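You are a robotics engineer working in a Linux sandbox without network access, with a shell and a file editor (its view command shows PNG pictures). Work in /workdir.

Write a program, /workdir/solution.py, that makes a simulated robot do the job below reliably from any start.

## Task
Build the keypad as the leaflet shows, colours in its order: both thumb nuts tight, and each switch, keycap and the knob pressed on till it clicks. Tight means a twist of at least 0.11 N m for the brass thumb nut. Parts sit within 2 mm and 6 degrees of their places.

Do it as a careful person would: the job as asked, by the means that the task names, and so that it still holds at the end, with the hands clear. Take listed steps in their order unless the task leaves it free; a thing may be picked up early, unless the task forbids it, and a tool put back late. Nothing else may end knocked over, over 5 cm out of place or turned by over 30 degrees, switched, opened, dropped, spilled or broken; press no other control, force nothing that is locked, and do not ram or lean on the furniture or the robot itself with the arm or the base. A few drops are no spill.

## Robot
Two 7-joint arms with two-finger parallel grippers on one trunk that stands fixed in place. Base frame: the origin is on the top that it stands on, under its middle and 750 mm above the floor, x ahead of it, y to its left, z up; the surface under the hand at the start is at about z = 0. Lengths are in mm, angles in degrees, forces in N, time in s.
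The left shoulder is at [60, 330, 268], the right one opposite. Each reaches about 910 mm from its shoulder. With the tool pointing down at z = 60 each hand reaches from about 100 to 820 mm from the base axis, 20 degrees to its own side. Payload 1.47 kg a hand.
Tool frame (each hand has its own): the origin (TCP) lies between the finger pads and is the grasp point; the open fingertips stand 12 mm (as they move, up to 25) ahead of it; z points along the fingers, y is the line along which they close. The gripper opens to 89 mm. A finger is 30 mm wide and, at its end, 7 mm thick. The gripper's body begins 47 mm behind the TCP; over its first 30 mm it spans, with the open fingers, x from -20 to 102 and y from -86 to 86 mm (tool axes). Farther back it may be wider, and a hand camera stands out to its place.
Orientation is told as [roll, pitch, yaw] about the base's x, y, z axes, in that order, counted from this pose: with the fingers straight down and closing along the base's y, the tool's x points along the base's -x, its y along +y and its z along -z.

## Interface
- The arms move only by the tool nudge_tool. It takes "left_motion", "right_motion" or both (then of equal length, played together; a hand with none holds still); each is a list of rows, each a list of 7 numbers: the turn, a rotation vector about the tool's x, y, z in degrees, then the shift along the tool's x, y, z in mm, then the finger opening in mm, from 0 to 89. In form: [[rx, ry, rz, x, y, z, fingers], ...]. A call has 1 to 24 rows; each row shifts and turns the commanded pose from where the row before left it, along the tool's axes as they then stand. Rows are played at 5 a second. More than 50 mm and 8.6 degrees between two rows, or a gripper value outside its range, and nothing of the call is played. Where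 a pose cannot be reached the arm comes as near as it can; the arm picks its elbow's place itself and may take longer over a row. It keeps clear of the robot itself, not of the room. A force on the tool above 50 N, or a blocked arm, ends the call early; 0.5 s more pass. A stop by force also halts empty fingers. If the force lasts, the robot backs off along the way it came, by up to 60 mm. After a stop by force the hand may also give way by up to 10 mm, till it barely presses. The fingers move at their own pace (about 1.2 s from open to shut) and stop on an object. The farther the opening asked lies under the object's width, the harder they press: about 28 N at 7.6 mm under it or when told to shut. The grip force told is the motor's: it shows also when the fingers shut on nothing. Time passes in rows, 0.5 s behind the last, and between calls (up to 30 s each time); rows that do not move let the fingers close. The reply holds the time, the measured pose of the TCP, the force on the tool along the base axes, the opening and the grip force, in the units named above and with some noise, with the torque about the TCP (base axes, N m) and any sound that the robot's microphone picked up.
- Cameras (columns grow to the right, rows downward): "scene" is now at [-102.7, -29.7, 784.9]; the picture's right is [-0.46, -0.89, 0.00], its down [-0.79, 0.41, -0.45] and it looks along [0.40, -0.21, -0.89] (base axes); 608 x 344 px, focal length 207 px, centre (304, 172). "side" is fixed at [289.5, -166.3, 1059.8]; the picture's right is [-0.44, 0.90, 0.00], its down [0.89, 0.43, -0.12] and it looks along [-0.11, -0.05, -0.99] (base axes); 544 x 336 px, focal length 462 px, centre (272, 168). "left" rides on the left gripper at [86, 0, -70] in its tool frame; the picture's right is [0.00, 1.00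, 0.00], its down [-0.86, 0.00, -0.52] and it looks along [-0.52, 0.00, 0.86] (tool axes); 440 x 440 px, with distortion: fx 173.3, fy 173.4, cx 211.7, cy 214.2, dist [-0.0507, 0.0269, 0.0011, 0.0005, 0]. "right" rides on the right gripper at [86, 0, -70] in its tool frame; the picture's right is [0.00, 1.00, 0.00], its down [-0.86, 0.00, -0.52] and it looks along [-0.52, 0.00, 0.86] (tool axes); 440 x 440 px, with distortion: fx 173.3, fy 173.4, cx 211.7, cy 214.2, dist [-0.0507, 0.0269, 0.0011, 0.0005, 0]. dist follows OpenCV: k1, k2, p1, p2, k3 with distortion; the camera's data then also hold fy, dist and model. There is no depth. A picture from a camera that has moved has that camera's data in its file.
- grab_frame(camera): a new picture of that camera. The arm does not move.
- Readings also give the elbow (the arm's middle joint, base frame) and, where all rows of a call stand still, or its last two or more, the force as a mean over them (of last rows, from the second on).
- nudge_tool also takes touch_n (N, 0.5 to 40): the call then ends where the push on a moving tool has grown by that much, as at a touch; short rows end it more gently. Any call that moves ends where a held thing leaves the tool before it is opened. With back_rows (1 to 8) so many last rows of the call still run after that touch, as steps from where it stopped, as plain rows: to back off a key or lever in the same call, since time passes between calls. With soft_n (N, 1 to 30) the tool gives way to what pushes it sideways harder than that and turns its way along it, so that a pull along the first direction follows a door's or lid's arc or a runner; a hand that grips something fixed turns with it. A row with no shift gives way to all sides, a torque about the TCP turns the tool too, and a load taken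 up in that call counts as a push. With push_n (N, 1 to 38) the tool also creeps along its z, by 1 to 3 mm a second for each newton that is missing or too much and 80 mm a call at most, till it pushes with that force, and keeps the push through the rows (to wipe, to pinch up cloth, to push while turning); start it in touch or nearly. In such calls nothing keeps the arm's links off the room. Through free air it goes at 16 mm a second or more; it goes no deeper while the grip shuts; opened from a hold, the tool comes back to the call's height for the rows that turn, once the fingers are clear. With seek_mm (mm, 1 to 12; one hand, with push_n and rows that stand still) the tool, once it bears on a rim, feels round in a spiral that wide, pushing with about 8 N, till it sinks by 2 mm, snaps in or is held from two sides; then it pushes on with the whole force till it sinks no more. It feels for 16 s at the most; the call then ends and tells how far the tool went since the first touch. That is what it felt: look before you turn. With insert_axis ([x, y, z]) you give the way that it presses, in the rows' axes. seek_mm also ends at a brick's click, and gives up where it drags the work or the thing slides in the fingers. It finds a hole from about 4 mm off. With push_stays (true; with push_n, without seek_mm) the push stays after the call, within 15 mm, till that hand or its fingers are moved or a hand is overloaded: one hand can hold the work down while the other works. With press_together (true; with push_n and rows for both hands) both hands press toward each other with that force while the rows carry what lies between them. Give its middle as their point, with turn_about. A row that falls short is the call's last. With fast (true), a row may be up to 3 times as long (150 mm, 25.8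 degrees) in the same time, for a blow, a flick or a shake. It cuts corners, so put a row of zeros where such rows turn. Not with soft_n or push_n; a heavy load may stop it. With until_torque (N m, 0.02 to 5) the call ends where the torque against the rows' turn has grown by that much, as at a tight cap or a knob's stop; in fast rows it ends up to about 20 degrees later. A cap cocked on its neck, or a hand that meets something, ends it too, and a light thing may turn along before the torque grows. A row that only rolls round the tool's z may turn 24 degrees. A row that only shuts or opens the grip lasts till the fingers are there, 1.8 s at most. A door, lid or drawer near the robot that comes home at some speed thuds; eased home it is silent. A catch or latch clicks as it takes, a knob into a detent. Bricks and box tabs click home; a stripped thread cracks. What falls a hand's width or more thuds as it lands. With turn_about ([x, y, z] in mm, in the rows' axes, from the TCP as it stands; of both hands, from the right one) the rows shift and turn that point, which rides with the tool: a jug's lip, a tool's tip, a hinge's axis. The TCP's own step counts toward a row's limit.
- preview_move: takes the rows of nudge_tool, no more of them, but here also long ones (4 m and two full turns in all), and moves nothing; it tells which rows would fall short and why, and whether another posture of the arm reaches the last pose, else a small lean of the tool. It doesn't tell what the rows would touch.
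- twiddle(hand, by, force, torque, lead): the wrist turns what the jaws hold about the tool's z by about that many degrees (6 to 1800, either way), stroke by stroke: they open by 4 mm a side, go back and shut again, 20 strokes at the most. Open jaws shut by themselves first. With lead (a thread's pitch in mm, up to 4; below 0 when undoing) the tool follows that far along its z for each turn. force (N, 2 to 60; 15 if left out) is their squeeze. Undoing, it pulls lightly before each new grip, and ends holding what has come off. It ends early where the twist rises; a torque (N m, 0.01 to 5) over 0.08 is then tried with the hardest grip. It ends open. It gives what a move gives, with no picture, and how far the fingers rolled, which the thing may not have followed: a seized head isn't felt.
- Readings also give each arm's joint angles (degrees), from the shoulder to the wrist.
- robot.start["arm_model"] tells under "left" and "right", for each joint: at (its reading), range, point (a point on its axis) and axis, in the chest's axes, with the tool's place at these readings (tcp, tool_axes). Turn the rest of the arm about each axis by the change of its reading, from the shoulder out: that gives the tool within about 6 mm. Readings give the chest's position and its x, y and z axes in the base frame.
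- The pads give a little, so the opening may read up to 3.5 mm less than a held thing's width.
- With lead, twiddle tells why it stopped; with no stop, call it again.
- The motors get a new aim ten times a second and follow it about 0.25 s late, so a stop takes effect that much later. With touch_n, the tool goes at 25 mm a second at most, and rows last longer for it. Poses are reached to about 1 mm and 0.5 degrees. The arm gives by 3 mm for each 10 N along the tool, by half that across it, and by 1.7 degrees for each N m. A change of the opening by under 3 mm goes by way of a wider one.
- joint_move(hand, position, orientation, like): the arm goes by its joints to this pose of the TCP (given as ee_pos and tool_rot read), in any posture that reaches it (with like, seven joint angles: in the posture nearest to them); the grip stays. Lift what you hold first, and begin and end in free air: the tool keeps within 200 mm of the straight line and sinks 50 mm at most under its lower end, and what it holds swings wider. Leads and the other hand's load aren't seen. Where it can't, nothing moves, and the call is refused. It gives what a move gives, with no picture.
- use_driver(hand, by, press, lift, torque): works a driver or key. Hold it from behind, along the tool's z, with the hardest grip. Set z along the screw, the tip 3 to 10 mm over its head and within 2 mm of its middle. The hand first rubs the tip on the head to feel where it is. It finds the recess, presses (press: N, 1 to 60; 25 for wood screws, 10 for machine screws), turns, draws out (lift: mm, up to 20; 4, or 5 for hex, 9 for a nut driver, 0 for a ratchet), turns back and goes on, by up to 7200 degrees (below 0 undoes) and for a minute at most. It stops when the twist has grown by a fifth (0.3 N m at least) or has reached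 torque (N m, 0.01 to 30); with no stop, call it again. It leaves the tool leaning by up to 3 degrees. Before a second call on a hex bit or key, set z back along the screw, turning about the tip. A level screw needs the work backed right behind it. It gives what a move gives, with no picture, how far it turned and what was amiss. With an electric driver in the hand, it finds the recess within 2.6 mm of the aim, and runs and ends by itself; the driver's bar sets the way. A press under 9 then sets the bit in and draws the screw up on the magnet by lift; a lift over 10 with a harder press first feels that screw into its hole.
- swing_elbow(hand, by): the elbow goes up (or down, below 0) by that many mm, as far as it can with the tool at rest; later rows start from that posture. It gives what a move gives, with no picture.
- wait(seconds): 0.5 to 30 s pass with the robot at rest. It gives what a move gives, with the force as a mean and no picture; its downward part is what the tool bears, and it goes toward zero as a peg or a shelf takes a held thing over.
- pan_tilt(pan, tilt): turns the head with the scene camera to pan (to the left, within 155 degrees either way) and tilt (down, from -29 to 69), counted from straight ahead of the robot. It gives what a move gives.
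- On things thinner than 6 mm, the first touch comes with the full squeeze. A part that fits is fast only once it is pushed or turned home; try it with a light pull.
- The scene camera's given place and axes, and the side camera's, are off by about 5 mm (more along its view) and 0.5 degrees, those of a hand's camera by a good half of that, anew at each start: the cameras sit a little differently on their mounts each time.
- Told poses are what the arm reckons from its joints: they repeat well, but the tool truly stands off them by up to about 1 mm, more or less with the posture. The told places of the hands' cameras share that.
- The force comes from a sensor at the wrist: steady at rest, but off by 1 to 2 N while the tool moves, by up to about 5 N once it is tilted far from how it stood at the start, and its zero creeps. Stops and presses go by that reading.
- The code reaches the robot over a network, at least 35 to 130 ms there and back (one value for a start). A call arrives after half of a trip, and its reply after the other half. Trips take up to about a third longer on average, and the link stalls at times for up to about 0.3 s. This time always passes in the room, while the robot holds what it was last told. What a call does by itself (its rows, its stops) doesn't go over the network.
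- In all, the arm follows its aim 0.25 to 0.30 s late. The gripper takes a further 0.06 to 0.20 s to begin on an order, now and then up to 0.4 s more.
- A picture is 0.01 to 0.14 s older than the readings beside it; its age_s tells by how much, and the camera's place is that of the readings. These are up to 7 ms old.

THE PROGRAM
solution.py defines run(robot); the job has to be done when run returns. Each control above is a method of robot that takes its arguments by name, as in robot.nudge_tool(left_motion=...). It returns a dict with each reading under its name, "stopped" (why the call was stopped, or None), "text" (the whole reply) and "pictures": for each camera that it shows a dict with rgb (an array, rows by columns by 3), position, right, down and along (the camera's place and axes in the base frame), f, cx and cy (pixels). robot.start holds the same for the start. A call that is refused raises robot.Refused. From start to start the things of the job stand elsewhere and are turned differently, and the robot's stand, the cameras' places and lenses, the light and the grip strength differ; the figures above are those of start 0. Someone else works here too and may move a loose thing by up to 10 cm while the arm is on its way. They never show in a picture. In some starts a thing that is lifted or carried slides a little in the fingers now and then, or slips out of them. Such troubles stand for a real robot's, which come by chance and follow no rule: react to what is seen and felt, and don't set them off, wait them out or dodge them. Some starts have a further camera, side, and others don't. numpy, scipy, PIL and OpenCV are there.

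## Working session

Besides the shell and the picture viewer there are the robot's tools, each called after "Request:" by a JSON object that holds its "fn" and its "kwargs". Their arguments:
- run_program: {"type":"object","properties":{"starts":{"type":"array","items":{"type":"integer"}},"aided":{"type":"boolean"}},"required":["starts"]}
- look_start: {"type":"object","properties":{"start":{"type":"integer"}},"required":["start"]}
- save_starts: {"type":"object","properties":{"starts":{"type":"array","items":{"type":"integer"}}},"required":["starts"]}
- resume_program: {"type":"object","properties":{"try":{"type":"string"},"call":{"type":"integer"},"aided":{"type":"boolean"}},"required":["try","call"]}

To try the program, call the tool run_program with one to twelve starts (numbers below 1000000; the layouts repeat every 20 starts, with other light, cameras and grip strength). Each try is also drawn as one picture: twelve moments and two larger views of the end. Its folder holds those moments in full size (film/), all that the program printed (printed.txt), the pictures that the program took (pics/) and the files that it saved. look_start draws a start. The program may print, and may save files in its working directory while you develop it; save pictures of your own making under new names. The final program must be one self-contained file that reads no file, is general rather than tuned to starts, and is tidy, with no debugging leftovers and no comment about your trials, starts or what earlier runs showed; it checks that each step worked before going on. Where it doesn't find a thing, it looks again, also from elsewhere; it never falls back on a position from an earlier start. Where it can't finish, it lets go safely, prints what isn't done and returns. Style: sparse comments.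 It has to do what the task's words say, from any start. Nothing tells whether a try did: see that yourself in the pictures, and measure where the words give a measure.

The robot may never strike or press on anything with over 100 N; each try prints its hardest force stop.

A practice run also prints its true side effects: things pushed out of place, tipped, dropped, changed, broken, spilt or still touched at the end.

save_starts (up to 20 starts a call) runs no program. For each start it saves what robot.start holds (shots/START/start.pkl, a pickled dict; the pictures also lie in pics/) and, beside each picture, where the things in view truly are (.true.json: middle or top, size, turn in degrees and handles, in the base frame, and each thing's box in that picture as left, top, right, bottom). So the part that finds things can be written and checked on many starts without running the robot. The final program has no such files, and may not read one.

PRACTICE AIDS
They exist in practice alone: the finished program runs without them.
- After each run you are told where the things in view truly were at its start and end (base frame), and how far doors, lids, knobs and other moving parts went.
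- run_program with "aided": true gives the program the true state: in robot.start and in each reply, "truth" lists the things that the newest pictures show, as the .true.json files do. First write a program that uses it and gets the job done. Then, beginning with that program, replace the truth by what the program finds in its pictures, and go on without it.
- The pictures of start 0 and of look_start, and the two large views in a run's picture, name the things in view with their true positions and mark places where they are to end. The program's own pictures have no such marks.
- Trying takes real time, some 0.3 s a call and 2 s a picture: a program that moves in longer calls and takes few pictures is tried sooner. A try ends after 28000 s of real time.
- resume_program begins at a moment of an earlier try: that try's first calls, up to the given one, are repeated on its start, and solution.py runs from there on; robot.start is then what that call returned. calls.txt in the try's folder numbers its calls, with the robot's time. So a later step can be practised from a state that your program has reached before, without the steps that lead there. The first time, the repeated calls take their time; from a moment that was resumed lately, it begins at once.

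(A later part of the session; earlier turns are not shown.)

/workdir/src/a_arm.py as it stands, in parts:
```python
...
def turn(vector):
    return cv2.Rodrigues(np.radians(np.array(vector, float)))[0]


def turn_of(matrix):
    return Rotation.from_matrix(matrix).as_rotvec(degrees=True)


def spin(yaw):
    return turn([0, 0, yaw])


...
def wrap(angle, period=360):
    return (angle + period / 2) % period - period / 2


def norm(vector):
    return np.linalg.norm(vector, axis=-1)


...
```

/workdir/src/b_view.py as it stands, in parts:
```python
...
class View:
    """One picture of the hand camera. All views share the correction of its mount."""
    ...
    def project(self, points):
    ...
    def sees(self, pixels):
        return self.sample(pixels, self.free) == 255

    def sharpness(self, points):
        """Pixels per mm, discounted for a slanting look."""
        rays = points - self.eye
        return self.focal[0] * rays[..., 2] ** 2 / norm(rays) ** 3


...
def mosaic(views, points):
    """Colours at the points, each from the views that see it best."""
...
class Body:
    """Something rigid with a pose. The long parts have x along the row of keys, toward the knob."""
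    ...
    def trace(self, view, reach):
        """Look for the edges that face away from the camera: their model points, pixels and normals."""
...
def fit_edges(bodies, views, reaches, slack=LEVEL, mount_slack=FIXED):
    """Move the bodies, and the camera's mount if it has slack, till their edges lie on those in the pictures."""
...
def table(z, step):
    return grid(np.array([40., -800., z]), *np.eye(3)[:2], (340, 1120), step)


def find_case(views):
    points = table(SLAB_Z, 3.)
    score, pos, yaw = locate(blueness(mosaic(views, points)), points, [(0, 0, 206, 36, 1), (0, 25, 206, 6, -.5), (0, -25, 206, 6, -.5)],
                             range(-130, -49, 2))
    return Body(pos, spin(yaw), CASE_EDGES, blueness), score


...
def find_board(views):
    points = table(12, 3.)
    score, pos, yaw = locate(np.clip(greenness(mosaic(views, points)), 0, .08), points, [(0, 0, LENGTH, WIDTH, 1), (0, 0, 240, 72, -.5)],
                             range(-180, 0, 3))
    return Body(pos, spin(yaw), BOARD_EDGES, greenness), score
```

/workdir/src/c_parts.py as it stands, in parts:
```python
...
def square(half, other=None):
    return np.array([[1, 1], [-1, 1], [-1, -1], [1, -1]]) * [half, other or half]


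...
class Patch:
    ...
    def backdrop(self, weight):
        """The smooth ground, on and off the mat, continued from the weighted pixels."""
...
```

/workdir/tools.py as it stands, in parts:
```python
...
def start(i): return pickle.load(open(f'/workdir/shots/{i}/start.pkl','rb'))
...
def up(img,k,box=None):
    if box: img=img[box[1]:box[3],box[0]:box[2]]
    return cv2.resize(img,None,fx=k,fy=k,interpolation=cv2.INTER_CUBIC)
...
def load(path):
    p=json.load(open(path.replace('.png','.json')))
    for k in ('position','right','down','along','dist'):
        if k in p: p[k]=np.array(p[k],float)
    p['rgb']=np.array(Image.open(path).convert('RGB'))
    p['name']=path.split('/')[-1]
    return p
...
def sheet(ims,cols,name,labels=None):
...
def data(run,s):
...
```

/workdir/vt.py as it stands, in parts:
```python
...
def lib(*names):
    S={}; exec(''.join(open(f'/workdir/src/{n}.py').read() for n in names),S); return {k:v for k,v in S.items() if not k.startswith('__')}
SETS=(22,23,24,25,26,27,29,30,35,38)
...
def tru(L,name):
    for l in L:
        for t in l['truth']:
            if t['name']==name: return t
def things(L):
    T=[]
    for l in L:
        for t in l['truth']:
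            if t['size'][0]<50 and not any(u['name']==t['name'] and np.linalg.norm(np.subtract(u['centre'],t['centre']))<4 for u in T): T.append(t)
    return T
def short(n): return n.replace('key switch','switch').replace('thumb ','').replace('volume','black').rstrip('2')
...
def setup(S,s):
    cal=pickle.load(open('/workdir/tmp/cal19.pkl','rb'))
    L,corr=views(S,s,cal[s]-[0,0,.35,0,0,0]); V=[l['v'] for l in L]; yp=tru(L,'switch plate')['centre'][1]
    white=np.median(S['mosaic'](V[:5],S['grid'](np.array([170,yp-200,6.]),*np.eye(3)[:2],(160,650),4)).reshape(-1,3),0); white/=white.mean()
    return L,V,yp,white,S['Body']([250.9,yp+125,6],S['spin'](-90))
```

View /workdir/tmp/a.png

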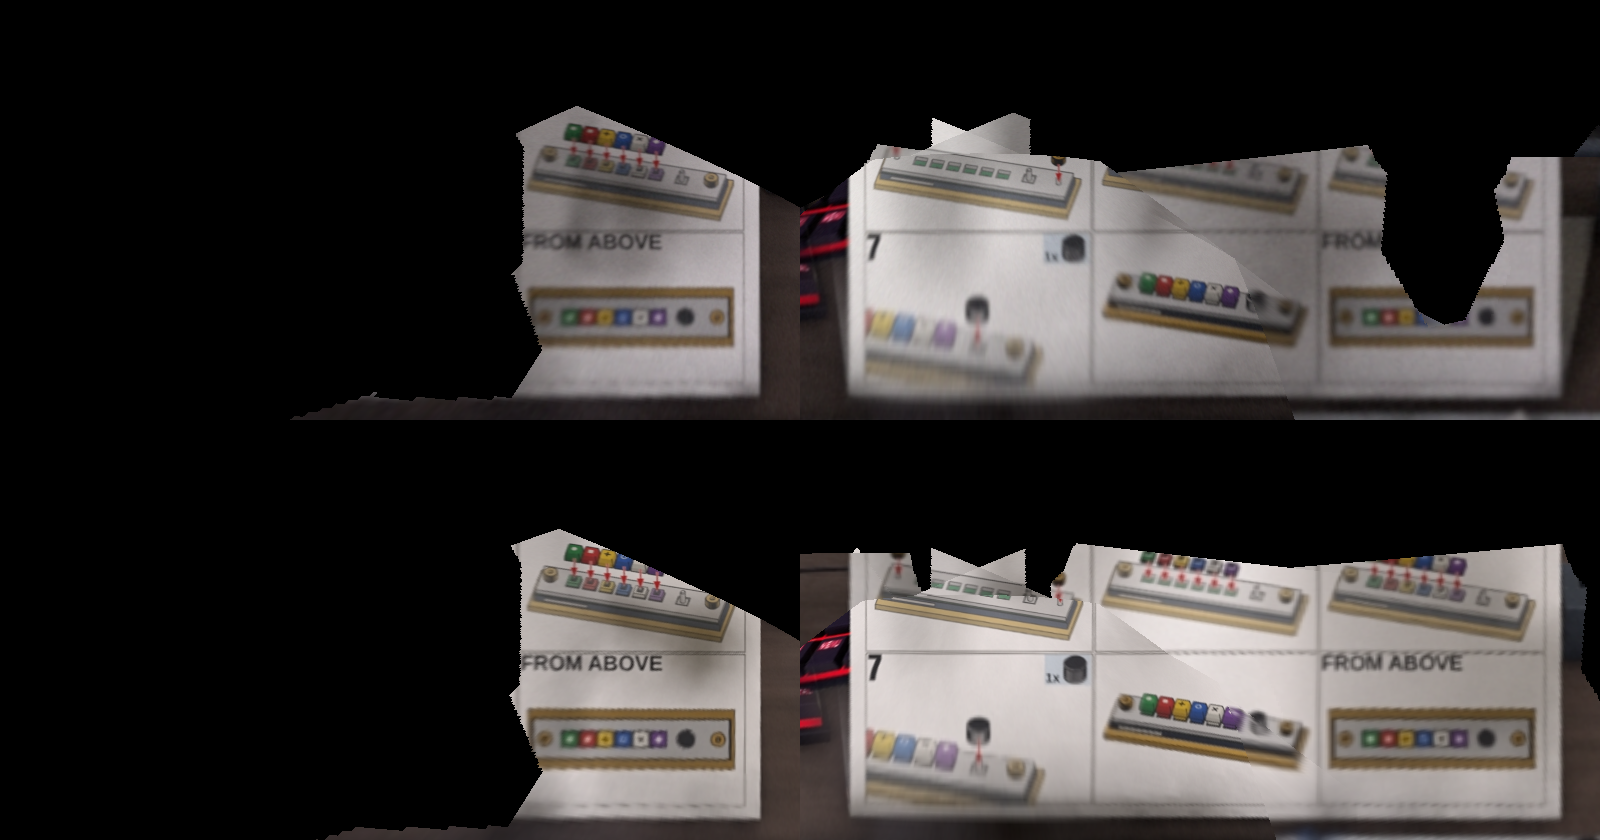

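```bash
cd /workdir; ls -t exp | head -30; cat exp/$(ls -t exp | grep '^e' | head -1); echo ------; cat runs/018*/printed.txt | cut -c1-170 | head -70
```

```text
d1.py
e13.py
e12.py
e11.py
e10.py
e9.py
e8.py
base.py
e7.py
e6.py
e5.py
e4.py
e3.py
e2.py
e1.py
def run(robot):
    a = Arm(robot, 'right'); a.grip = 0
    def sh(tag):
        ex = [l for l in a.o['text'].split('\n') if l.startswith(('heard', 'stopped'))]
        print(tag, a.p, rot_of(a.R).round(1), a.F, a.T[2], a.width, [e[:60] for e in ex] or '')
    def push(f, n=6, **kw): still(a, n, push_n=f, **kw); sh('push%d' % f)
    def go(tag, *p, **kw): a.go(*p, **kw); sh(tag)
    def lk(*names):
        a.pic(); print('     ', [tr(a.g, n) for n in names])
    sh('start'); lk('green keyc', 'blue key s')
    push(12, soft_n=1)
    go('lift', a.cp + [0, 0, 8], step=2); lk('green keyc', 'blue key s')
    go('ctr', [292.6, -280.3, 72], down(90)); push(4, 10, soft_n=1); push(12, soft_n=1); lk('green keyc', 'blue key s')
    go('open', grip=26); go('up', a.cp + [0, 0, 25], grip=26)
    to(a, [293, -255.3, 95], down(0), 0); a.go(grip=0); go('low', [293, -255.3, 80], step=8); lk('yellow keyc')
    push(5, 10, soft_n=1); push(12, soft_n=1); lk('yellow keyc'); go('up', [293, -255.3, 82])
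    go('red', [293, -236.3, 82]); push(8, 12, soft_n=1); push(20, soft_n=1); push(30, soft_n=1); go('up', [293, -236.3, 95])
    to(a, [293.2, -229.5, 95], down(90), 0); a.go(grip=28); a.go([293.2, -229.5, 66], step=10); go('shut', grip=0, hold=1)
    for ax, d in ((2, 3), (0, 2), (1, 2)):
        for s in (1, 1, 1, -1, -1, -1):
            r = [0.] * 7; r[ax] = s * d
            a.rows([r], turn_about=[-6.7, 0, 27]); sh('turn%d' % ax)
    go('lift', a.cp + [0, 0, 8], step=2); lk('red keyc', 'red key s'); push(5, 14, soft_n=1); push(12, soft_n=1); push(18, soft_n=1)
------
start [ 292.6 -282.7   66. ] [-0.1 -0.3 89.8] [-1.9  0.5 11.8] 0.03 17.6 
      [[([293.0, -275.0, 43.0], 0.0, 0, [37.0, 49.0])], [([293.0, -274.0, 34.0], 90.0, 0, [26.0, 41.0])]]
push12 [ 292.4 -282.7   66. ] [-0.4 -0.3 89.8] [ 0.6  1.6 10.1] 0.01 17.6 
lift [ 290.4 -283.2   69.7] [ 0.1 -0.1 90.3] [1.6 0.9 1.1] 0.0 17.6 ['heard: pop']
      [[([290.0, -275.0, 47.0], 0.0, 0, [41.0, 53.0])], [([292.0, -275.0, 36.0], 90.0, 13, [27.0, 46.0])]]
ctr [ 291.1 -280.9   68.1] [ 0.3  0.4 90.2] [ 1.9 -0.9  2. ] -0.02 17.6 
push4 [ 291.9 -281.3   66. ] [ 0.3  0.3 90.2] [-0.1 -0.4  4.2] 0.01 17.6 ['heard: snap']
push12 [ 291.9 -281.5   65.9] [ 0.2  0.1 90.3] [-0.3  0.7 12.8] 0.0 17.6 
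      [[([292.0, -274.0, 43.0], 0.0, 0, [37.0, 49.0])], [([292.0, -274.0, 34.0], 90.0, 0, [26.0, 41.0])]]
open [ 291.7 -281.5   65.9] [ 0.2  0.1 90.4] [-0.3  0.2  1.4] 0.01 25.6 
up [ 289.4 -282.3   86.2] [ 0.7  0.3 90.4] [-0.4 -0.1  1.2] 0.02 25.6 
low [ 293.  -255.6   80. ] [-0.1  0.   0.1] [0.  0.3 1.3] 0.02 0.0 
      [[([292.0, -255.0, 45.0], 90.0, 0, [39.0, 51.0])]]
push5 [ 293.6 -254.9   74.6] [-0.1  0.   0.1] [-1.  -0.2  5.5] 0.02 0.0 
push12 [ 293.3 -255.4   73.5] [ 0.  -0.4  0.1] [-0.1 -0.2  9.5] 0.01 0.0 ['heard: snap']
      [[([292.0, -255.0, 43.0], 90.0, 0, [37.0, 49.0])]]
up [ 290.9 -256.1   78.1] [-0.2  0.1  0.1] [-0.6  0.   1.2] 0.01 0.0 
red [ 290.6 -236.2   77.7] [-0.3  0.2  0.1] [-0.4 -0.2  1.7] 0.02 0.0 
push8 [ 291.  -236.2   73.1] [-0.1 -0.1  0.1] [-0.8 -0.8  8.4] 0.02 0.0 
push20 [ 291.  -236.4   72.8] [ 0.2 -0.6  0.1] [-1.7  0.6 20.6] 0.01 0.0 
push30 [ 290.6 -236.1   72.6] [ 0.2 -1.1  0. ] [ 0.7 -2.2 27.7] 0.01 0.0 
up [ 286.6 -239.1   81.7] [-0.2  0.1  0. ] [-0.1 -0.1  1.3] 0.01 0.0 
shut [ 292.8 -229.6   66.1] [ 0.1 -0.1 90.1] [-0.6  0.1  1.3] 0.01 17.6 
turn2 [ 292.8 -229.7   66.1] [ 0.1 -0.1 87.2] [-0.3 -0.6  1.5] 0.03 17.6 
turn2 [ 293.  -229.7   66.1] [ 0.1 -0.1 84.1] [ 0.2 -0.1  1.5] 0.05 17.6 
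turn2 [ 293.  -229.4   66.2] [-0.2  0.  81.3] [ 2.8 -2.2  1.5] 0.15 17.6 
turn2 [ 292.9 -229.6   66.2] [ 0.  0. 84.] [ 0.5 -1.2  1.5] 0.04 17.6 
turn2 [ 292.8 -229.6   66.1] [ 0.1  0.  87.1] [-1.   0.   1.4] 0.02 17.6 
turn2 [ 292.9 -229.1   66.1] [ 0.2  0.2 90.1] [-1.4 -1.4  2. ] 0.01 17.6 
turn0 [ 291.8 -229.4   66.1] [-1.6  0.  90.1] [-2.5 -1.   2.3] -0.01 17.6 
turn0 [ 290.6 -229.4   66.2] [-3.7  0.  90. ] [-3.5 -0.2  2.7] -0.01 17.6 
turn0 [ 289.4 -229.5   66.5] [-5.8  0.1 90. ] [-3.8  0.   3.2] -0.01 17.6 
turn0 [ 290.5 -229.7   66.1] [-4.  -0.1 89.9] [-4.4  1.5  3.7] 0.0 17.6 
turn0 [ 291.9 -229.2   66.2] [-1.8  0.2 89.8] [-2.6 -0.7  1.9] 0.0 17.6 
turn0 [ 293.1 -229.5   66.1] [ 0.1  0.1 90.2] [-1.8 -1.5  1.6] 0.0 17.6 
turn1 [ 293.  -229.    66.1] [ 0.   1.9 90.2] [-1.5  0.4  1.4] 0.0 17.6 
turn1 [ 293.  -227.1   66.1] [-0.2  3.9 90.2] [-1.7  0.4  1.9] 0.0 17.6 
turn1 [ 293.  -226.6   66.8] [-0.1  5.9 90. ] [-1.3 -0.2  1.8] 0.0 17.6 
turn1 [ 292.8 -227.2   66.6] [-0.1  4.2 90. ] [-1.7 -0.1  2. ] 0.0 17.6 
turn1 [ 293.1 -228.4   66.9] [ 0.2  2.1 90. ] [-1.7 -0.4  2.9] 0.0 17.6 
turn1 [ 292.9 -229.4   66.6] [-0.1 -0.1 89.9] [-2.1 -1.6  4.2] 0.0 17.6 
lift [ 293.  -229.6   74.2] [-0.2 -0.2 89.9] [-0.3 -0.1  1.3] 0.01 17.6 
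      [[([293.0, -235.0, 51.0], 0.0, 0, [45.0, 58.0])], [([293.0, -235.0, 42.0], 179.0, 0, [34.0, 49.0])]]
push5 [ 292.9 -229.4   66. ] [ 0.1  0.3 89.9] [-0.8  0.2  2.6] 0.01 17.6 
push12 [ 293.2 -229.5   65.7] [ 0.1  0.1 89.9] [-0.9 -0.6 12.4] 0.01 17.6 
push18 [ 293.  -229.3   65.6] [-0.3  0.4 89.9] [-0.3  0.9 18.4] 0.02 17.6 
```

```bash
cd /workdir; grep -n "twiddle" exp/*.py | cut -c1-200 | tail -4; cat runs/013*/printed.txt | cut -c1-260 | head -50
```

```text
exp/e8.py:26:            a.take(robot.twiddle(hand='right', by=1800, force=15, torque=.15, lead=1.0)); a.cp, a.cR = a.p, a.R; a.grip = a.width
exp/e9.py:27:    a.take(robot.twiddle(hand='right', by=360, force=15, torque=.16, lead=1.0)); a.cp, a.cR = a.p, a.R; a.grip = a.width
w 15.8 [0.3 0.  0. ]
push t238 [ 293.2 -378.3   64.1] [ 0.2 -0.1 89.8] F [-1.7  0.1  3.9] T [ 0.01 -0.03  0.  ] w 15.8 28.3 
      nut [([294.0, -192.0, 36.0], -86.0, 0, [31.0, 42.0]), ([293.0, -378.0, 41.0], -90.0, 0, [36.0, 47.0])]
turn t 239.6 p [ 293.4 -378.6   63.9] rot [-0.1, -0.1, 0.0] F [-0.1 -0.2  0.7] T [ 0.05 -0.04  0.03] w 15.8 27.7 q [-28 -30  21 174  18  36 156] 
open t241 [ 293.4 -378.6   63.9] [-0.1 -0.1 -0. ] F [-0.3 -0.3  0.4] T [ 0.05 -0.06  0.01] w 25.9 0.0 
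back t 245.1 p [ 292.8 -377.7   63.3] rot [0.2, 0.0, -35.8] F [-0.5  0.1  0.5] T [-0.02 -0.09  0.01] w 25.9 0.2 q [  25  -37  -48  172  -42   42 -128] 
      nut [([294.0, -192.0, 36.0], -86.0, 0, [31.0, 42.0]), ([293.0, -378.0, 41.0], -180.0, 0, [35.0, 46.0])]
shut t247 [ 293.2 -378.6   63.1] [  0.1   0.  -36. ] F [-1.9 -2.6  0.5] T [ 0.01 -0.07  0.  ] w 15.8 27.5 
turn t 250.8 p [ 293.4 -378.3   62.6] rot [0.2, 0.0, 28.4] F [ 1.  -0.8  0.2] T [ 0.  -0.1  0. ] w 15.5 27.7 q [-23 -29  16 174  13  35 131] 
open t252 [ 293.5 -378.2   63.5] [ 0.1  0.  28.4] F [-0.6 -0.1  0.2] T [ 0.01 -0.11  0.01] w 25.6 0.1 
back t 256.2 p [ 293.  -377.9   62.6] rot [0.0, -0.2, -32.6] F [-0.2 -0.3  0.5] T [ 0.04 -0.05  0.  ] w 25.6 0.1 q [  25  -37  -48  172  -42   42 -130] 
      nut [([294.0, -192.0, 36.0], -86.0, 0, [31.0, 42.0]), ([293.0, -378.0, 40.0], -113.0, 0, [35.0, 46.0])]
shut t258 [ 293.  -377.9   62.2] [ -0.1  -0.2 -32.7] F [-0.9 -0.8  0.3] T [-0.02 -0.12  0.  ] w 15.5 27.6 
turn t 262.4 p [ 293.1 -378.2   61.5] rot [-0.2, 0.1, 28.6] F [-1.1 -3.7  0.6] T [-0.09 -0.08  0.03] w 15.5 27.6 q [-22 -29  15 174  12  34 132] 
open t263 [ 293.6 -377.6   62.5] [-0.2  0.1 29. ] F [-0.2  0.   0.3] T [ 0.   -0.06  0.  ] w 25.6 0.0 
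back t 267.5 p [ 293.6 -377.9   61.3] rot [0.2, -0.1, -31.2] F [-0.7  0.2  0.4] T [-0.03 -0.13  0.01] w 25.6 0.0 q [  26  -36  -49  172  -42   42 -132] 
      nut [([294.0, -192.0, 36.0], -86.0, 0, [31.0, 42.0]), ([293.0, -378.0, 40.0], -50.0, 0, [34.0, 45.0])]
shut t269 [ 293.4 -378.1   61.1] [  0.1   0.  -31.4] F [-1.  -0.7  0.5] T [-0.04 -0.08 -0.01] w 15.5 27.6 
turn t 274.0 p [ 292.6 -378.2   60.6] rot [-0.1, -0.2, 28.5] F [ 0.1 -0.1 -2.1] T [-0.05 -0.07  0.  ] w 15.5 27.5 q [-22 -29  14 175  12  34 132] 
open t276 [ 293.  -378.3   61.9] [-0.1 -0.2 28.5] F [-0.7  0.2  0.2] T [-0.02 -0.12  0.01] w 25.6 0.0 
back t 279.9 p [ 293.5 -378.4   60.4] rot [0.3, 0.0, -31.3] F [-0.4  0.5  0.3] T [-0.07 -0.09  0.01] w 25.6 0.2 q [  25  -36  -49  172  -42   41 -132] 
      nut [([294.0, -192.0, 36.0], -86.0, 0, [31.0, 42.0]), ([293.0, -378.0, 39.0], 12.0, 0, [33.0, 44.0])]
shut t282 [ 293.4 -378.4   60.6] [ -0.3   0.  -32. ] F [-1.2 -1.5  0.7] T [-0.05 -0.03  0.  ] w 15.5 27.6 
turn t 286.3 p [ 292.8 -377.9   60. ] rot [0.1, -0.2, 29.0] F [-0.3 -0.2 -2. ] T [-0.06 -0.09  0.02] w 15.5 28.4 q [-22 -28  14 174  12  34 131] 
open t288 [ 293.1 -377.8   60.5] [ 0.1 -0.1 29. ] F [-0.3  0.   0.6] T [ 0.   -0.06  0.  ] w 25.6 0.1 
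back t 292.4 p [ 293.2 -378.    59.9] rot [0.1, -0.1, -31.9] F [-0.1 -0.2  0.7] T [ 0.01 -0.03  0.01] w 25.6 0.1 q [  25  -36  -48  172  -42   41 -132] 
      nut [([294.0, -192.0, 36.0], -87.0, 0, [31.0, 42.0]), ([292.0, -378.0, 38.0], 73.0, 0, [33.0, 44.0])]
shut t294 [ 293.2 -378.5   60.1] [  0.   -0.1 -32.1] F [-1.2 -2.3  0.9] T [-0.06 -0.01  0.01] w 15.5 27.9 
turn t 298.6 p [ 293.2 -377.5   59.4] rot [0.1, 0.0, 28.4] F [ 0.3 -0.3  0.7] T [-0.05 -0.07 -0.01] w 15.5 28.0 q [-22 -28  15 174  13  33 132] 
open t301 [ 293.2 -377.4   60.2] [ 0.1  0.  28.4] F [-0.4 -0.1  0.5] T [ 0.   -0.08  0.  ] w 25.6 0.0 
back t 304.7 p [ 293.1 -377.6   58.7] rot [-0.1, -0.1, -32.0] F [-0.5  0.2  0.1] T [-0.04 -0.09  0.01] w 25.6 0.0 q [  26  -36  -49  172  -42   41 -131] 
      nut [([294.0, -192.0, 36.0], -87.0, 0, [31.0, 42.0]), ([292.0, -378.0, 38.0], 134.0, 0, [32.0, 43.0])]
shut t306 [ 292.8 -378.3   59. ] [ -0.3  -0.1 -32.1] F [-2.  -2.6  0.5] T [-0.04 -0.02  0.01] w 15.5 27.7 
turn t 309.6 p [ 293.1 -377.4   58.4] rot [0.3, -0.2, 29.2] F [-1.2  1.5  0.6] T [-0.04 -0.12  0.02] w 15.5 27.8 q [-22 -28  15 174  13  33 130] 
open t311 [ 293.5 -378.5   59.2] [ 0.1  0.1 29.1] F [ 0.  -0.1  0.3] T [ 0.01 -0.02  0.01] w 25.6 0.0 
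back t 314.7 p [ 293.5 -377.9   58. ] rot [0.2, 0.0, -32.0] F [-0.3  0.1  0.4] T [-0.03 -0.06  0.01] w 25.6 0.1 q [  26  -36  -49  172  -42   41 -131] 
      nut [([294.0, -192.0, 36.0], -87.0, 0, [31.0, 42.0]), ([292.0, -378.0, 37.0], -165.0, 0, [31.0, 42.0])]
shut t316 [ 293.1 -378.3   58.2] [  0.1   0.  -32.2] F [-1.6 -2.3  1.1] T [-0.05 -0.02  0.03] w 15.5 27.6 
turn t 320.2 p [ 293.2 -377.4   57.5] rot [0.1, 0.0, 37.7] F [-1.   0.2  0.5] T [ 0.06 -0.08 -0.04] w 15.5 28.0 q [-21 -27  13 174  12  33 123] stopped in row 13 (right hand): the torque grew by the amount asked; the commanded pose is now the measured one
tw t 332.3 p [ 293.4 -377.6   57.3] rot [0.0, -0.1, 20.7] F [-0.4 -0.5  0.6] T [ 0.07 -0.07  0.01] w 24.8 0.0 q [-24 -28  17 174  15  33 138] fingers rolled: 1.0 | strokes: 2 | stopped: the twist at the wrist rose to the torque asked for
      nut [([294.0, -192.0, 36.0], -87.0, 0, [31.0, 42.0]), ([293.0, -378.0, 36.0], -112.0, 0, [31.0, 42.0])]
      plate [([293.0, -285.0, 28.0], -90.0, 0, [26.0, 31.0])]
w 0.0 [-5.16  0.    0.  ]
      green key s [([283.0, -433.0, 14.0], -76.0, 0, [6.0, 21.0])]
push t348 [ 293.6 -224.4   57.2] [ 0.3  0.1 89.9] F [-0.5  0.   0.4] T [ 0.01 -0.09  0.02] w 0.0 22.7 
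      green key s [([283.0, -433.0, 14.0], -76.0, 0, [6.0, 21.0])]
push6 t350 [ 293.8 -224.6   55.1] [ 0.2  0.  89.9] F [-2.3  0.8  6. ] T [ 0.06 -0.02  0.02] w 0.0 22.4 
push12 t352 [ 293.9 -224.5   55. ] [ 0.3  0.  89.9] F [-5.1 -2.4 12.8] T [0.04 0.04 0.03] w 0.0 22.6 
push18 t354 [ 294.  -224.4   55. ] [ 0.2  0.  89.9] F [-5.3 -5.8 18. ] T [0.01 0.03 0.05] w 0.0 22.0 
push25 t356 [ 294.1 -224.4   55. ] [ 0.2  0.  89.9] F [-8.4 -4.6 26.1] T [0.   0.11 0.03] w 0.0 21.7 
```

```bash
cd /workdir; sed -n 1,32p exp/e9.py; python3 - <<'E'
from vt import *
S=lib('a_arm','b_view','c_parts'); globals().update(S)
for s in (24,35):
    L=data(19,s)
    d=np.array([l['pic']['position']-(l['pos']+l['rot']@View.MOUNT) for l in L]); print(d.mean(0),d.std(0),abs(d-d.mean(0)).max(0))
    r=np.array([turn_of((l['rot']@View.AXES).T@np.array([l['pic'][k] for k in('right','down','along')]).T) for l in L]); print(r.mean(0),r.std(0))
    r=np.array([turn_of(np.array([l['pic'][k] for k in('right','down','along')]).T@(l['rot']@View.AXES).T) for l in L]); print(r.mean(0),r.std(0))
m=start(0)['arm_model']['right']; print(np.array(m['range']).T); print(np.array(m['point']))
E
```

```text
def run(robot):
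    a = Arm(robot, 'right')
    C = np.array([293.5, -285.2])
    def pick(xy, yaw, zt, fam, back=0):
        R = down(yaw); P = np.r_[xy, 0] + back * R[:, 0]
        to(a, P + [0, 0, 70], R, fam); a.go(grip=30); a.pic()
        a.go(P + [0, 0, zt + 25], step=15)
        a.go(grip=0, hold=3); off = R.T @ (np.r_[xy, 0] - a.p); off[1:] = 0; a.pic()
        a.go(P + [0, 0, 90], step=15); print('w', a.width, off)
        return off
    off = pick((201, -565), 90, 10, 0)
    P = np.r_[C + [0, -93], 0] - down(90) @ off
    to(a, P + [0, 0, 90], down(90), 0); a.pic()
    a.go(P + [0, 0, 72], step=8)
    still(a, 12, push_n=4); short(a, 'push'); look(a, 'nut')
    P = np.r_[C + [0, -93], a.p[2] + 1]
    def roll(by, g, dz=0, **kw):
        n = int(np.ceil(abs(by) / 24))
        return a.rows([[0, 0, by / n, 0, 0, 0, g] for i in range(n)], **kw)
    for i in range(9):
        roll(168 - a.q[6], 0, until_torque=.08); a.show('turn')
        if a.o['stopped']: break
        a.go(grip=26); short(a, 'open')
        a.go(a.cp - [0, 0, .4 if i == 0 else .9])
        roll(-168 - a.q[6], 26); a.show('back'); look(a, 'nut')
        a.go(grip=0, hold=1); short(a, 'shut')
    a.take(robot.twiddle(hand='right', by=360, force=15, torque=.16, lead=1.0)); a.cp, a.cR = a.p, a.R; a.grip = a.width
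    a.show('tw'); look(a, 'nut')
    a.go(a.cp + [0, 0, 30], step=15); look(a, 'plate')
    for k, (name, xy, yaw) in enumerate((('green key s', (309, -490), 94), ('red key s', (242, -92), 80))):
        off = pick(xy, yaw, 13.5, 0, 5)
        P = np.r_[C + [0, 65.8 - 19.02 * k], 0] - down(90) @ off
[-1.18  1.63  0.65] [0.22 0.25 0.24] [0.46 0.51 0.45]
[-0.12  0.02  0.01] [0.08 0.09 0.08]
[-0.01  0.12  0.  ] [0.1  0.1  0.04]
[ 2.05 -0.63  0.8 ] [0.35 0.3  0.22] [1.17 0.83 0.5 ]
[-0.15  0.01 -0.03] [0.07 0.07 0.04]
[-0.02 -0.11  0.03] [0.09 0.1  0.05]
[[-175. -116. -175.   -3. -175.  -95. -175.]
 [ 175.  118.  175.  181.  175.  178.  175.]]
[[  60.  -330.     0. ]
 [  60.  -330.     0. ]
 [  53.8 -252.9  282.6]
 [  55.1 -303.5  296.5]
 [  65.7 -654.5  300.4]
 [  65.7 -654.5  300.4]
 [  68.3 -730.4  203.4]]
```

```bash
cd /workdir; cat > t5.py <<'E'
from vt import *
S=lib('a_arm','b_view','c_parts'); globals().update(S)
for s in SETS:
    L=data(19,s)
    d=np.array([l['pic']['position']-(l['pos']+l['rot']@View.MOUNT) for l in L]); off=np.median(d,0)
    A=[np.array([l['pic'][k] for k in('right','down','along')]).T for l in L]
    r=np.array([turn_of((l['rot']@View.AXES).T@a) for l,a in zip(L,A)]); r2=np.array([turn_of(a@(l['rot']@View.AXES).T) for l,a in zip(L,A)])
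    out=[]
    for mode in (0,1,2):
        corr=np.zeros(6); V=[]
        for l,a in zip(L[:8],A):
            pos,rot=l['pos'],l['rot']
            if mode==2: rot=a@turn(np.median(r,0)).T@View.AXES.T
            if mode: pos=l['pic']['position']-off-rot@View.MOUNT
            V.append(View(l['pic'],pos,rot,l['w'],corr))
        case,_=find_case(V); fit_edges([case],V,(8,5,3,2,1.5),LEVEL,FREE)
        e=[]
        for v in V:
            p,px,n,_=case.trace(v,1.5)
            if len(p)>15: m=np.sum((v.project(case.pos+p@case.rot.T)-px)*n,1); e+=list(m)
        out.append(np.median(np.abs(e)))
    # is the told error tied to the tool frame?
    X=np.array([np.hstack([np.eye(3),l['rot']]) for l in L]).reshape(-1,6); c=np.linalg.lstsq(X,d.ravel(),rcond=None)[0]
    print(s,np.array(out)*10,d.std(0),(d.ravel()-X@c).reshape(-1,3).std(0),r.std(0),r2.std(0))
E
python3 t5.py
```

```text
22 [1.67 1.56 1.87] [0.3 0.2 0.2] [0.24 0.19 0.2 ] [0.07 0.05 0.03] [0.09 0.11 0.03]
23 [1.98 1.88 1.9 ] [0.19 0.26 0.19] [0.13 0.15 0.19] [0.05 0.04 0.04] [0.11 0.09 0.03]
24 [2.46 2.37 2.1 ] [0.22 0.25 0.24] [0.16 0.18 0.24] [0.08 0.09 0.08] [0.1  0.1  0.04]
25 [1.47 1.47 1.37] [0.25 0.2  0.17] [0.2  0.14 0.17] [0.04 0.04 0.03] [0.1  0.11 0.03]
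26 [2.16 1.81 2.46] [0.24 0.24 0.15] [0.16 0.22 0.15] [0.11 0.1  0.07] [0.08 0.1  0.04]
27 [1.36 1.5  1.51] [0.2  0.27 0.17] [0.15 0.21 0.17] [0.05 0.04 0.05] [0.09 0.08 0.05]
29 [1.64 1.86 1.88] [0.22 0.23 0.18] [0.16 0.16 0.18] [0.05 0.04 0.03] [0.1  0.09 0.02]
30 [1.18 1.24 1.34] [0.32 0.25 0.19] [0.22 0.2  0.19] [0.06 0.03 0.05] [0.1  0.09 0.05]
35 [1.56 1.69 1.68] [0.35 0.3  0.22] [0.27 0.24 0.22] [0.07 0.07 0.04] [0.09 0.1  0.05]
38 [1.71 1.82 1.29] [0.22 0.21 0.22] [0.15 0.14 0.22] [0.05 0.07 0.04] [0.11 0.1  0.05]
```

```bash
cd /workdir; cat > t5.py <<'E'
from vt import *
S=lib('a_arm','b_view','c_parts'); globals().update(S)
ims=[]
for s in (22,24,25,27,30,29):
    L,V,yp,white,mat=setup(S,s)
    B=[l['v'] for l in L if 'board' in l['tag']]
    b,_=find_board(V[:8]); fit_edges([b],V[:8]+B,(12,8,5,3,2),FREE); t=tru(L,'circuit board')
    if abs(wrap(b.yaw-t['yaw']))>90: b.rot=b.rot@spin(180)
    print(s,b.pos,b.yaw,b.tilt,b.match,t['centre'],t['yaw'],t['tilt'])
    for v in sorted(V[:8]+B,key=lambda v:-v.sharpness(b.at(ENCODER,0,0))*v.sees(v.project(b.at(ENCODER,0,0)[None]))[0])[:3]:
        c=v.project(b.at(ENCODER-4,0,4)).round().astype(int); k=5
        im=np.ascontiguousarray(up(cv2.getRectSubPix(v.rgb,(61,61),tuple(map(float,c))),k).clip(0,255).astype(np.uint8))
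        for z in (0,5):
            P=np.array([b.at(ENCODER+x,y,z) for x,y in square(6)]); cv2.polylines(im,[np.int32((v.project(P)-c+30.5)*k)],True,(255,0,0) if z else (255,255,0))
        ims.append(im)
sheet(ims,6,'a')
E
python3 t5.py
```

```text
22 [167.25  47.02   7.93] -96.2650837678699 1.5391540943347959 0.847926267281106 [168.0, 47.0, 16.0] -96.0 0
24 [190.85 -36.92  12.26] 86.22112913313525 3.9420451520292112 0.8 [191.0, -36.0, 22.0] 86.0 4
25 [ 185.84 -149.18   17.76] 103.66027987685338 0.6574156771828864 0.7753164556962026 [186.0, -149.0, 26.0] 104.0 0
27 [ 199.12 -159.79   17.41] -90.05322038315826 2.7303005386391406 0.7408450704225352 [199.0, -160.0, 26.0] -90.0 0
30 [165.19  -2.02   8.5 ] -108.89022775450117 8.36595453116378 0.34146341463414637 [165.0, -2.0, 16.0] -109.0 6
29 [ 184.4  -141.78   18.14] -110.89917102174869 18.16276693263933 0.8256880733944955 [182.0, -142.0, 26.0] -111.0 16
```

View /workdir/tmp/a.png

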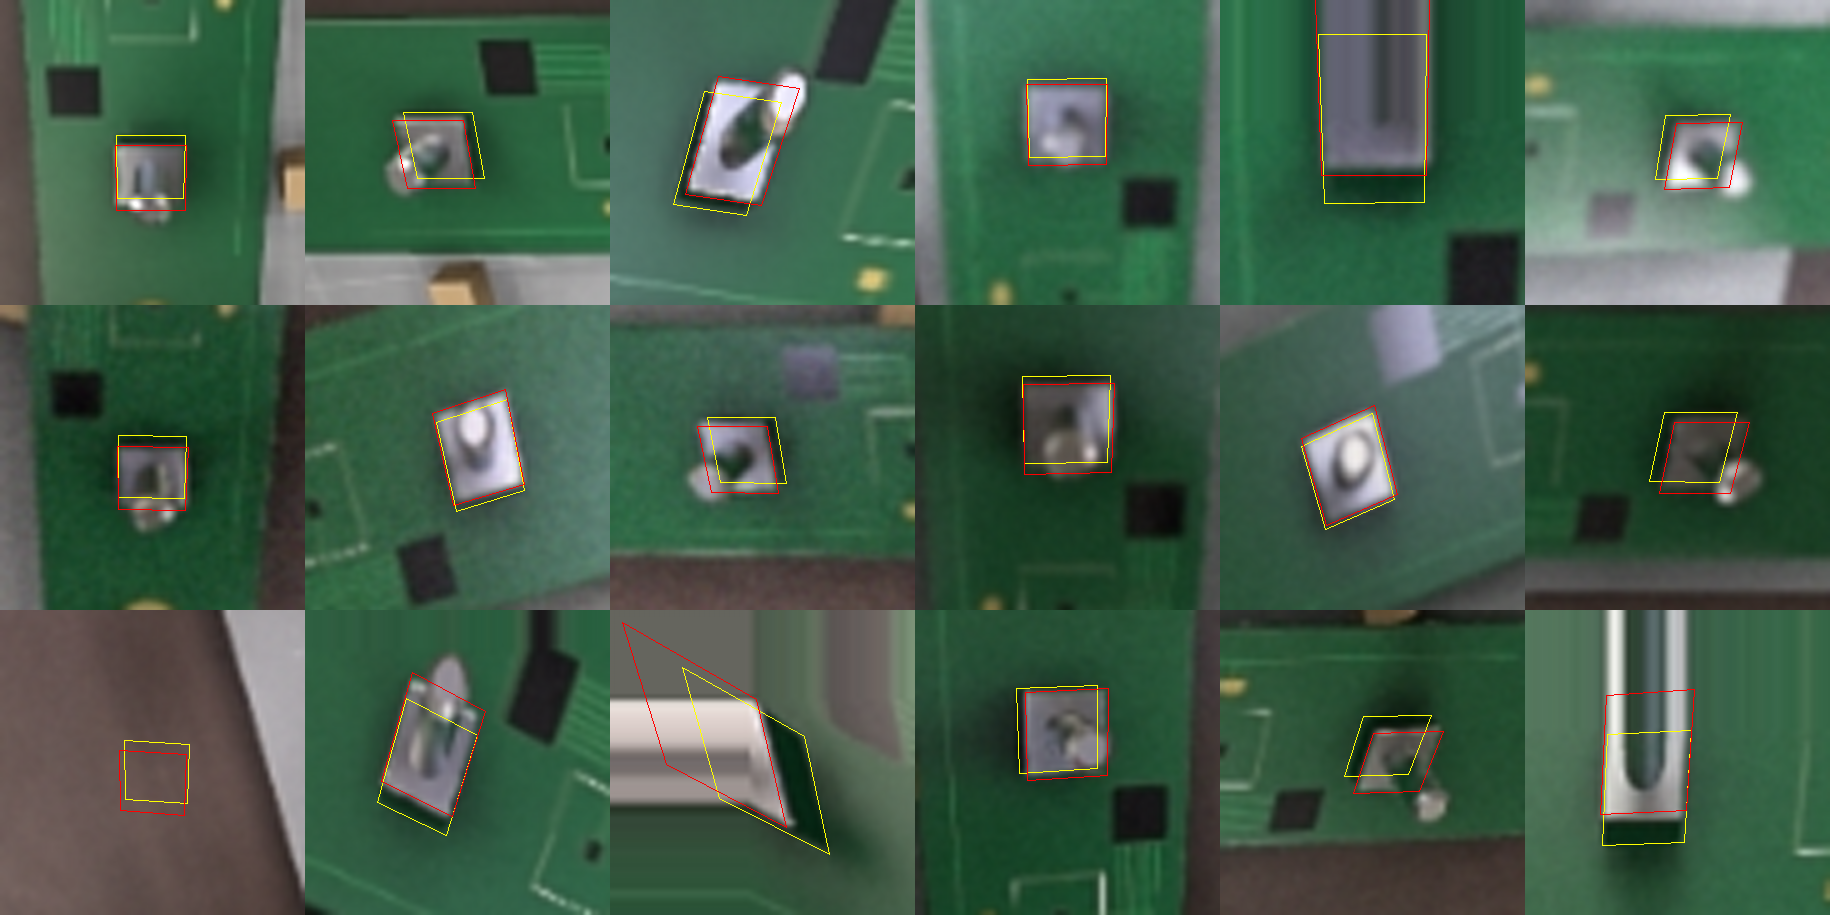

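```bash
cd /workdir
cat > t5.py <<'E'
from vt import *
S=lib('a_arm','b_view','c_parts'); globals().update(S)
D=[]
for s in SETS:
    L,V,yp,white,mat=setup(S,s); V=V[:9]; T=things(L[:9])
    board,_=find_board(V); fit_edges([board],V,(12,8,5,3,2),FREE)
    pts=table(11,1.); ok=(pts[...,0]<338)&(norm(pts[...,:2]-[60,-330])>72)&(norm(pts[...,:2])>55)&(abs(pts[...,1]-yp-125)<460)
    for b,size in ((Body([293,yp+125,0],spin(-90)),(113,34)),(Body([199,yp,0],spin(-90)),(110,26)),(board,(108,24))):
        ok&=~np.all(abs((pts-b.pos)@spin(b.yaw))[...,:2]<size,-1)
    im=mosaic(V,pts); ok&=cv2.erode(np.uint8(im.sum(-1)>0),np.ones((9,9)))>0
    D.append((s,im,ok,T))
pickle.dump(D,open('tmp/mos.pkl','wb'))
E
python3 t5.py; cat > t6.py <<'E'
from vt import *
S=lib('a_arm','b_view','c_parts'); globals().update(S)
D=pickle.load(open('tmp/mos.pkl','rb')); pts=table(11,1.)
def sp(im,ok,cap,size,sig,thr):
    image=np.uint8(np.clip(im,0,255)); backdrop=np.float32(cv2.medianBlur(image,45))
    c=(image-backdrop)/(backdrop.mean(-1,keepdims=True)+30)
    c=np.float32(np.minimum(norm(c-.5*c.mean(-1,keepdims=True)),cap))
    k=lambda n:cv2.getStructuringElement(cv2.MORPH_ELLIPSE,(n,n))
    b=cv2.morphologyEx(cv2.morphologyEx(c,cv2.MORPH_CLOSE,k(5)),cv2.MORPH_OPEN,k(size))
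    e=cv2.GaussianBlur(np.float32(b*ok),(0,0),sig)
    pk=(e==cv2.dilate(e,np.ones((19,19))))&(e>thr)
    return pts[pk],e[pk],b
for cap,size,sig,thr in ((.3,7,5,.04),(.2,7,5,.04),(.2,9,5,.04),(.15,9,5,.04),(.2,11,5,.04)):
    err=[];n=0;en=[];ims=[]
    for s,im,ok,T in D:
        P,E,b=sp(im,ok,cap,size,sig,thr); n+=len(P)
        for t in T:
            d=norm(P[:,:2]-t['centre'][:2]); err.append((round(d.min(),1),s,short(t['name']),round(float(E[d.argmin()]),2)))
    err.sort(reverse=True); print(cap,size,n/10,len(err)/10,np.median([e[0] for e in err]),[tuple(map(str,e)) for e in err[:7]],sorted(e[3] for e in err)[:6])
E
python3 t6.py | sed "s/'//g"
```

```text
0.3 7 76.3 14.0 1.4 [(8.2, 26, white switch, 0.28), (5.8, 35, red switch, 0.25), (5.0, 38, purple keycap, 0.26), (5.0, 24, white switch, 0.15), (4.2, 25, purple keycap, 0.24), (4.0, 25, white switch, 0.19), (3.6, 27, blue switch, 0.22)] [0.15, 0.16, 0.17, 0.19, 0.19, 0.2]
0.2 7 75.5 14.0 2.0 [(12.0, 29, red switch, 0.19), (11.2, 27, green keycap, 0.2), (10.0, 26, white switch, 0.2), (5.8, 35, red switch, 0.18), (5.0, 24, blue switch, 0.19), (4.2, 35, yellow keycap, 0.19), (4.2, 24, green keycap, 0.2)] [0.15, 0.16, 0.16, 0.17, 0.17, 0.17]
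0.2 9 71.4 14.0 2.0 [(11.2, 27, green keycap, 0.2), (10.0, 26, white switch, 0.2), (5.8, 35, red switch, 0.18), (5.0, 24, blue switch, 0.19), (4.5, 24, white switch, 0.13), (4.2, 35, yellow keycap, 0.19), (4.2, 24, green keycap, 0.2)] [0.13, 0.15, 0.16, 0.16, 0.17, 0.17]
0.15 9 143.6 14.0 2.0 [(15.0, 22, white switch, 0.13), (14.3, 29, yellow keycap, 0.15), (13.2, 30, red switch, 0.15), (13.0, 29, red switch, 0.15), (10.8, 27, green keycap, 0.15), (10.0, 26, white switch, 0.15), (6.7, 35, red switch, 0.14)] [0.13, 0.13, 0.13, 0.13, 0.14, 0.14]
0.2 11 68.9 14.0 2.0 [(11.7, 27, green keycap, 0.2), (10.0, 26, white switch, 0.2), (5.8, 35, red switch, 0.18), (5.0, 24, blue switch, 0.19), (4.2, 35, yellow keycap, 0.19), (4.2, 23, blue switch, 0.19), (4.1, 24, white keycap, 0.19)] [0.12, 0.14, 0.15, 0.16, 0.17, 0.17]
```

```bash
cd /workdir; sed -i 's/^for cap,size,sig,thr in .*/for cap,size,sig,thr in ((.3,7,5,.1),(.3,7,6,.1),(.4,7,5,.1),(.4,9,6,.1),(.6,9,6,.1)):/' t6.py; cat >> t6.py <<'E'
ims=[]
for s,im,ok,T in D[2:10:2]:
    P,E,b=sp(im,ok,.3,7,5,.1); im=np.ascontiguousarray(im.clip(0,255).astype(np.uint8))
    for p in P: cv2.circle(im,(int(p[1]+800),int(p[0]-40)),14,(255,0,0))
    ims.append(im[::-1,::-1][35:260])
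sheet(ims,1,'a')
E
python3 t6.py | sed "s/'//g"
```

```text
0.3 7 40.1 14.0 1.4 [(8.2, 26, white switch, 0.28), (5.8, 35, red switch, 0.25), (5.0, 38, purple keycap, 0.26), (5.0, 24, white switch, 0.15), (4.2, 25, purple keycap, 0.24), (4.0, 25, white switch, 0.19), (3.6, 27, blue switch, 0.22)] [0.15, 0.16, 0.17, 0.19, 0.19, 0.2]
0.3 7 34.2 14.0 1.4 [(8.2, 26, white switch, 0.26), (5.8, 35, red switch, 0.22), (5.0, 22, white switch, 0.18), (4.5, 27, green keycap, 0.27), (4.2, 35, yellow keycap, 0.27), (4.2, 23, blue switch, 0.24), (4.0, 25, white switch, 0.17)] [0.14, 0.15, 0.16, 0.17, 0.17, 0.18]
0.4 7 40.4 14.0 1.4 [(8.5, 26, white switch, 0.31), (5.8, 38, purple keycap, 0.27), (5.8, 35, red switch, 0.25), (5.0, 25, purple keycap, 0.25), (5.0, 24, white switch, 0.15), (4.1, 27, brass nut, 0.29), (4.1, 25, purple switch, 0.3)] [0.15, 0.16, 0.17, 0.19, 0.19, 0.2]
0.4 9 34.8 14.0 1.4 [(20.2, 27, green keycap, 0.32), (9.2, 26, white switch, 0.27), (5.8, 35, red switch, 0.22), (5.1, 24, white keycap, 0.21), (3.6, 38, purple keycap, 0.23), (3.6, 26, purple keycap, 0.27), (3.6, 25, purple keycap, 0.21)] [0.12, 0.14, 0.15, 0.15, 0.16, 0.16]
0.6 9 34.9 14.0 1.4 [(21.1, 27, green keycap, 0.37), (9.2, 26, white switch, 0.27), (6.1, 29, white keycap, 0.26), (5.8, 35, red switch, 0.22), (5.1, 24, white keycap, 0.21), (3.6, 38, purple keycap, 0.23), (3.6, 35, yellow keycap, 0.42)] [0.12, 0.14, 0.15, 0.15, 0.16, 0.16]
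```

View /workdir/tmp/a.png

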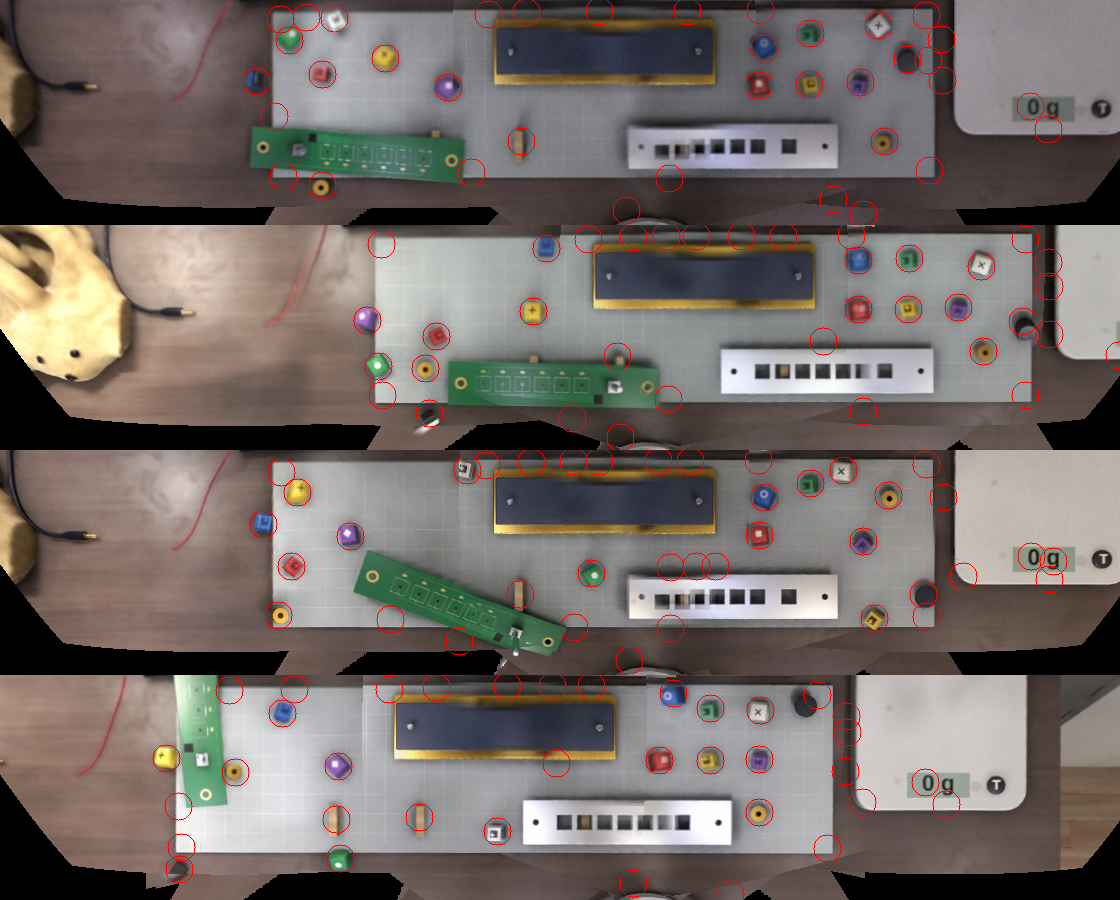

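```bash
cd /workdir; cat > t6.py <<'E'
from vt import *
S=lib('a_arm','b_view','c_parts'); globals().update(S)
D=pickle.load(open('tmp/mos.pkl','rb')); pts=table(11,1.)
k=lambda n:cv2.getStructuringElement(cv2.MORPH_ELLIPSE,(n,n))
def sp(image,ok,mat,size,sig,thr):
    contrast=np.full(ok.shape,.3,np.float32)
    inside=(abs((pts-mat.pos)@mat.rot)[...,:2]-np.array(MAT_SIZE)/2).max(-1)
    for side in (inside,-inside):
        known=ok&(side<-3)
        sums=cv2.blur(cv2.blur(np.dstack([image,np.ones_like(contrast)])*known[...,None],(45,45)),(45,45))
        filled=np.where(known[...,None],image,sums[...,:3]/(sums[...,3:]+1e-6))
        backdrop=np.float32(cv2.medianBlur(np.uint8(filled.clip(0,255)),45))
        miss=(image-backdrop)/(backdrop.mean(-1,keepdims=True)+30)
        contrast=np.minimum(contrast,norm(miss-.5*miss.mean(-1,keepdims=True))+(side>4))
    b=cv2.morphologyEx(cv2.morphologyEx(np.float32(contrast*ok),cv2.MORPH_CLOSE,k(5)),cv2.MORPH_OPEN,k(size))
    e=cv2.GaussianBlur(b,(0,0),sig)
    pk=(e==cv2.dilate(e,np.ones((19,19))))&(e>thr)
    return pts[pk],e[pk],b
M={s:Body([250.9,setup(S,s)[2]+125,6],spin(-90)) for s in SETS}
for size,sig,thr in ((7,5,.09),(7,6,.08),(9,5,.08)):
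    err=[];n=0;en=[];ims=[]
    for s,im,ok,T in D:
        P,E,b=sp(im,ok,M[s],size,sig,thr); n+=len(P)
        for t in T:
            d=norm(P[:,:2]-t['centre'][:2]); err.append((round(d.min(),1),s,short(t['name']),round(float(E[d.argmin()]),2)))
    err.sort(reverse=True); print(size,n/10,len(err)/10,np.median([e[0] for e in err]),[tuple(map(str,e)) for e in err[:7]],sorted(e[3] for e in err)[:6])
ims=[]
for s,im,ok,T in D[2:10:2]:
    P,E,b=sp(im,ok,M[s],7,5,.09); im=np.ascontiguousarray(im.clip(0,255).astype(np.uint8))
    for p in P: cv2.circle(im,(int(p[1]+800),int(p[0]-40)),14,(255,0,0))
    ims.append(im[::-1,::-1][35:260])
sheet(ims,1,'a')
E
python3 t6.py | sed "s/'//g"
```

```text
7 27.1 14.0 1.4 [(7.6, 24, white switch, 0.16), (5.8, 35, red switch, 0.25), (4.5, 38, purple keycap, 0.26), (4.5, 26, white switch, 0.25), (4.2, 25, purple keycap, 0.24), (4.1, 27, brass nut, 0.25), (4.1, 24, green keycap, 0.27)] [0.12, 0.16, 0.16, 0.17, 0.19, 0.2]
7 26.6 14.0 1.4 [(6.3, 24, white switch, 0.15), (5.8, 35, red switch, 0.22), (5.0, 26, white switch, 0.23), (5.0, 22, white switch, 0.18), (4.5, 38, purple keycap, 0.24), (4.1, 27, brass nut, 0.23), (3.2, 26, purple keycap, 0.25)] [0.12, 0.15, 0.15, 0.16, 0.17, 0.18]
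9 28.1 14.0 1.4 [(7.1, 24, white switch, 0.15), (5.8, 38, purple keycap, 0.24), (5.8, 35, red switch, 0.24), (5.4, 26, white switch, 0.24), (5.0, 25, purple keycap, 0.23), (4.1, 24, green keycap, 0.26), (4.1, 23, white switch, 0.12)] [0.12, 0.15, 0.15, 0.16, 0.17, 0.18]
```

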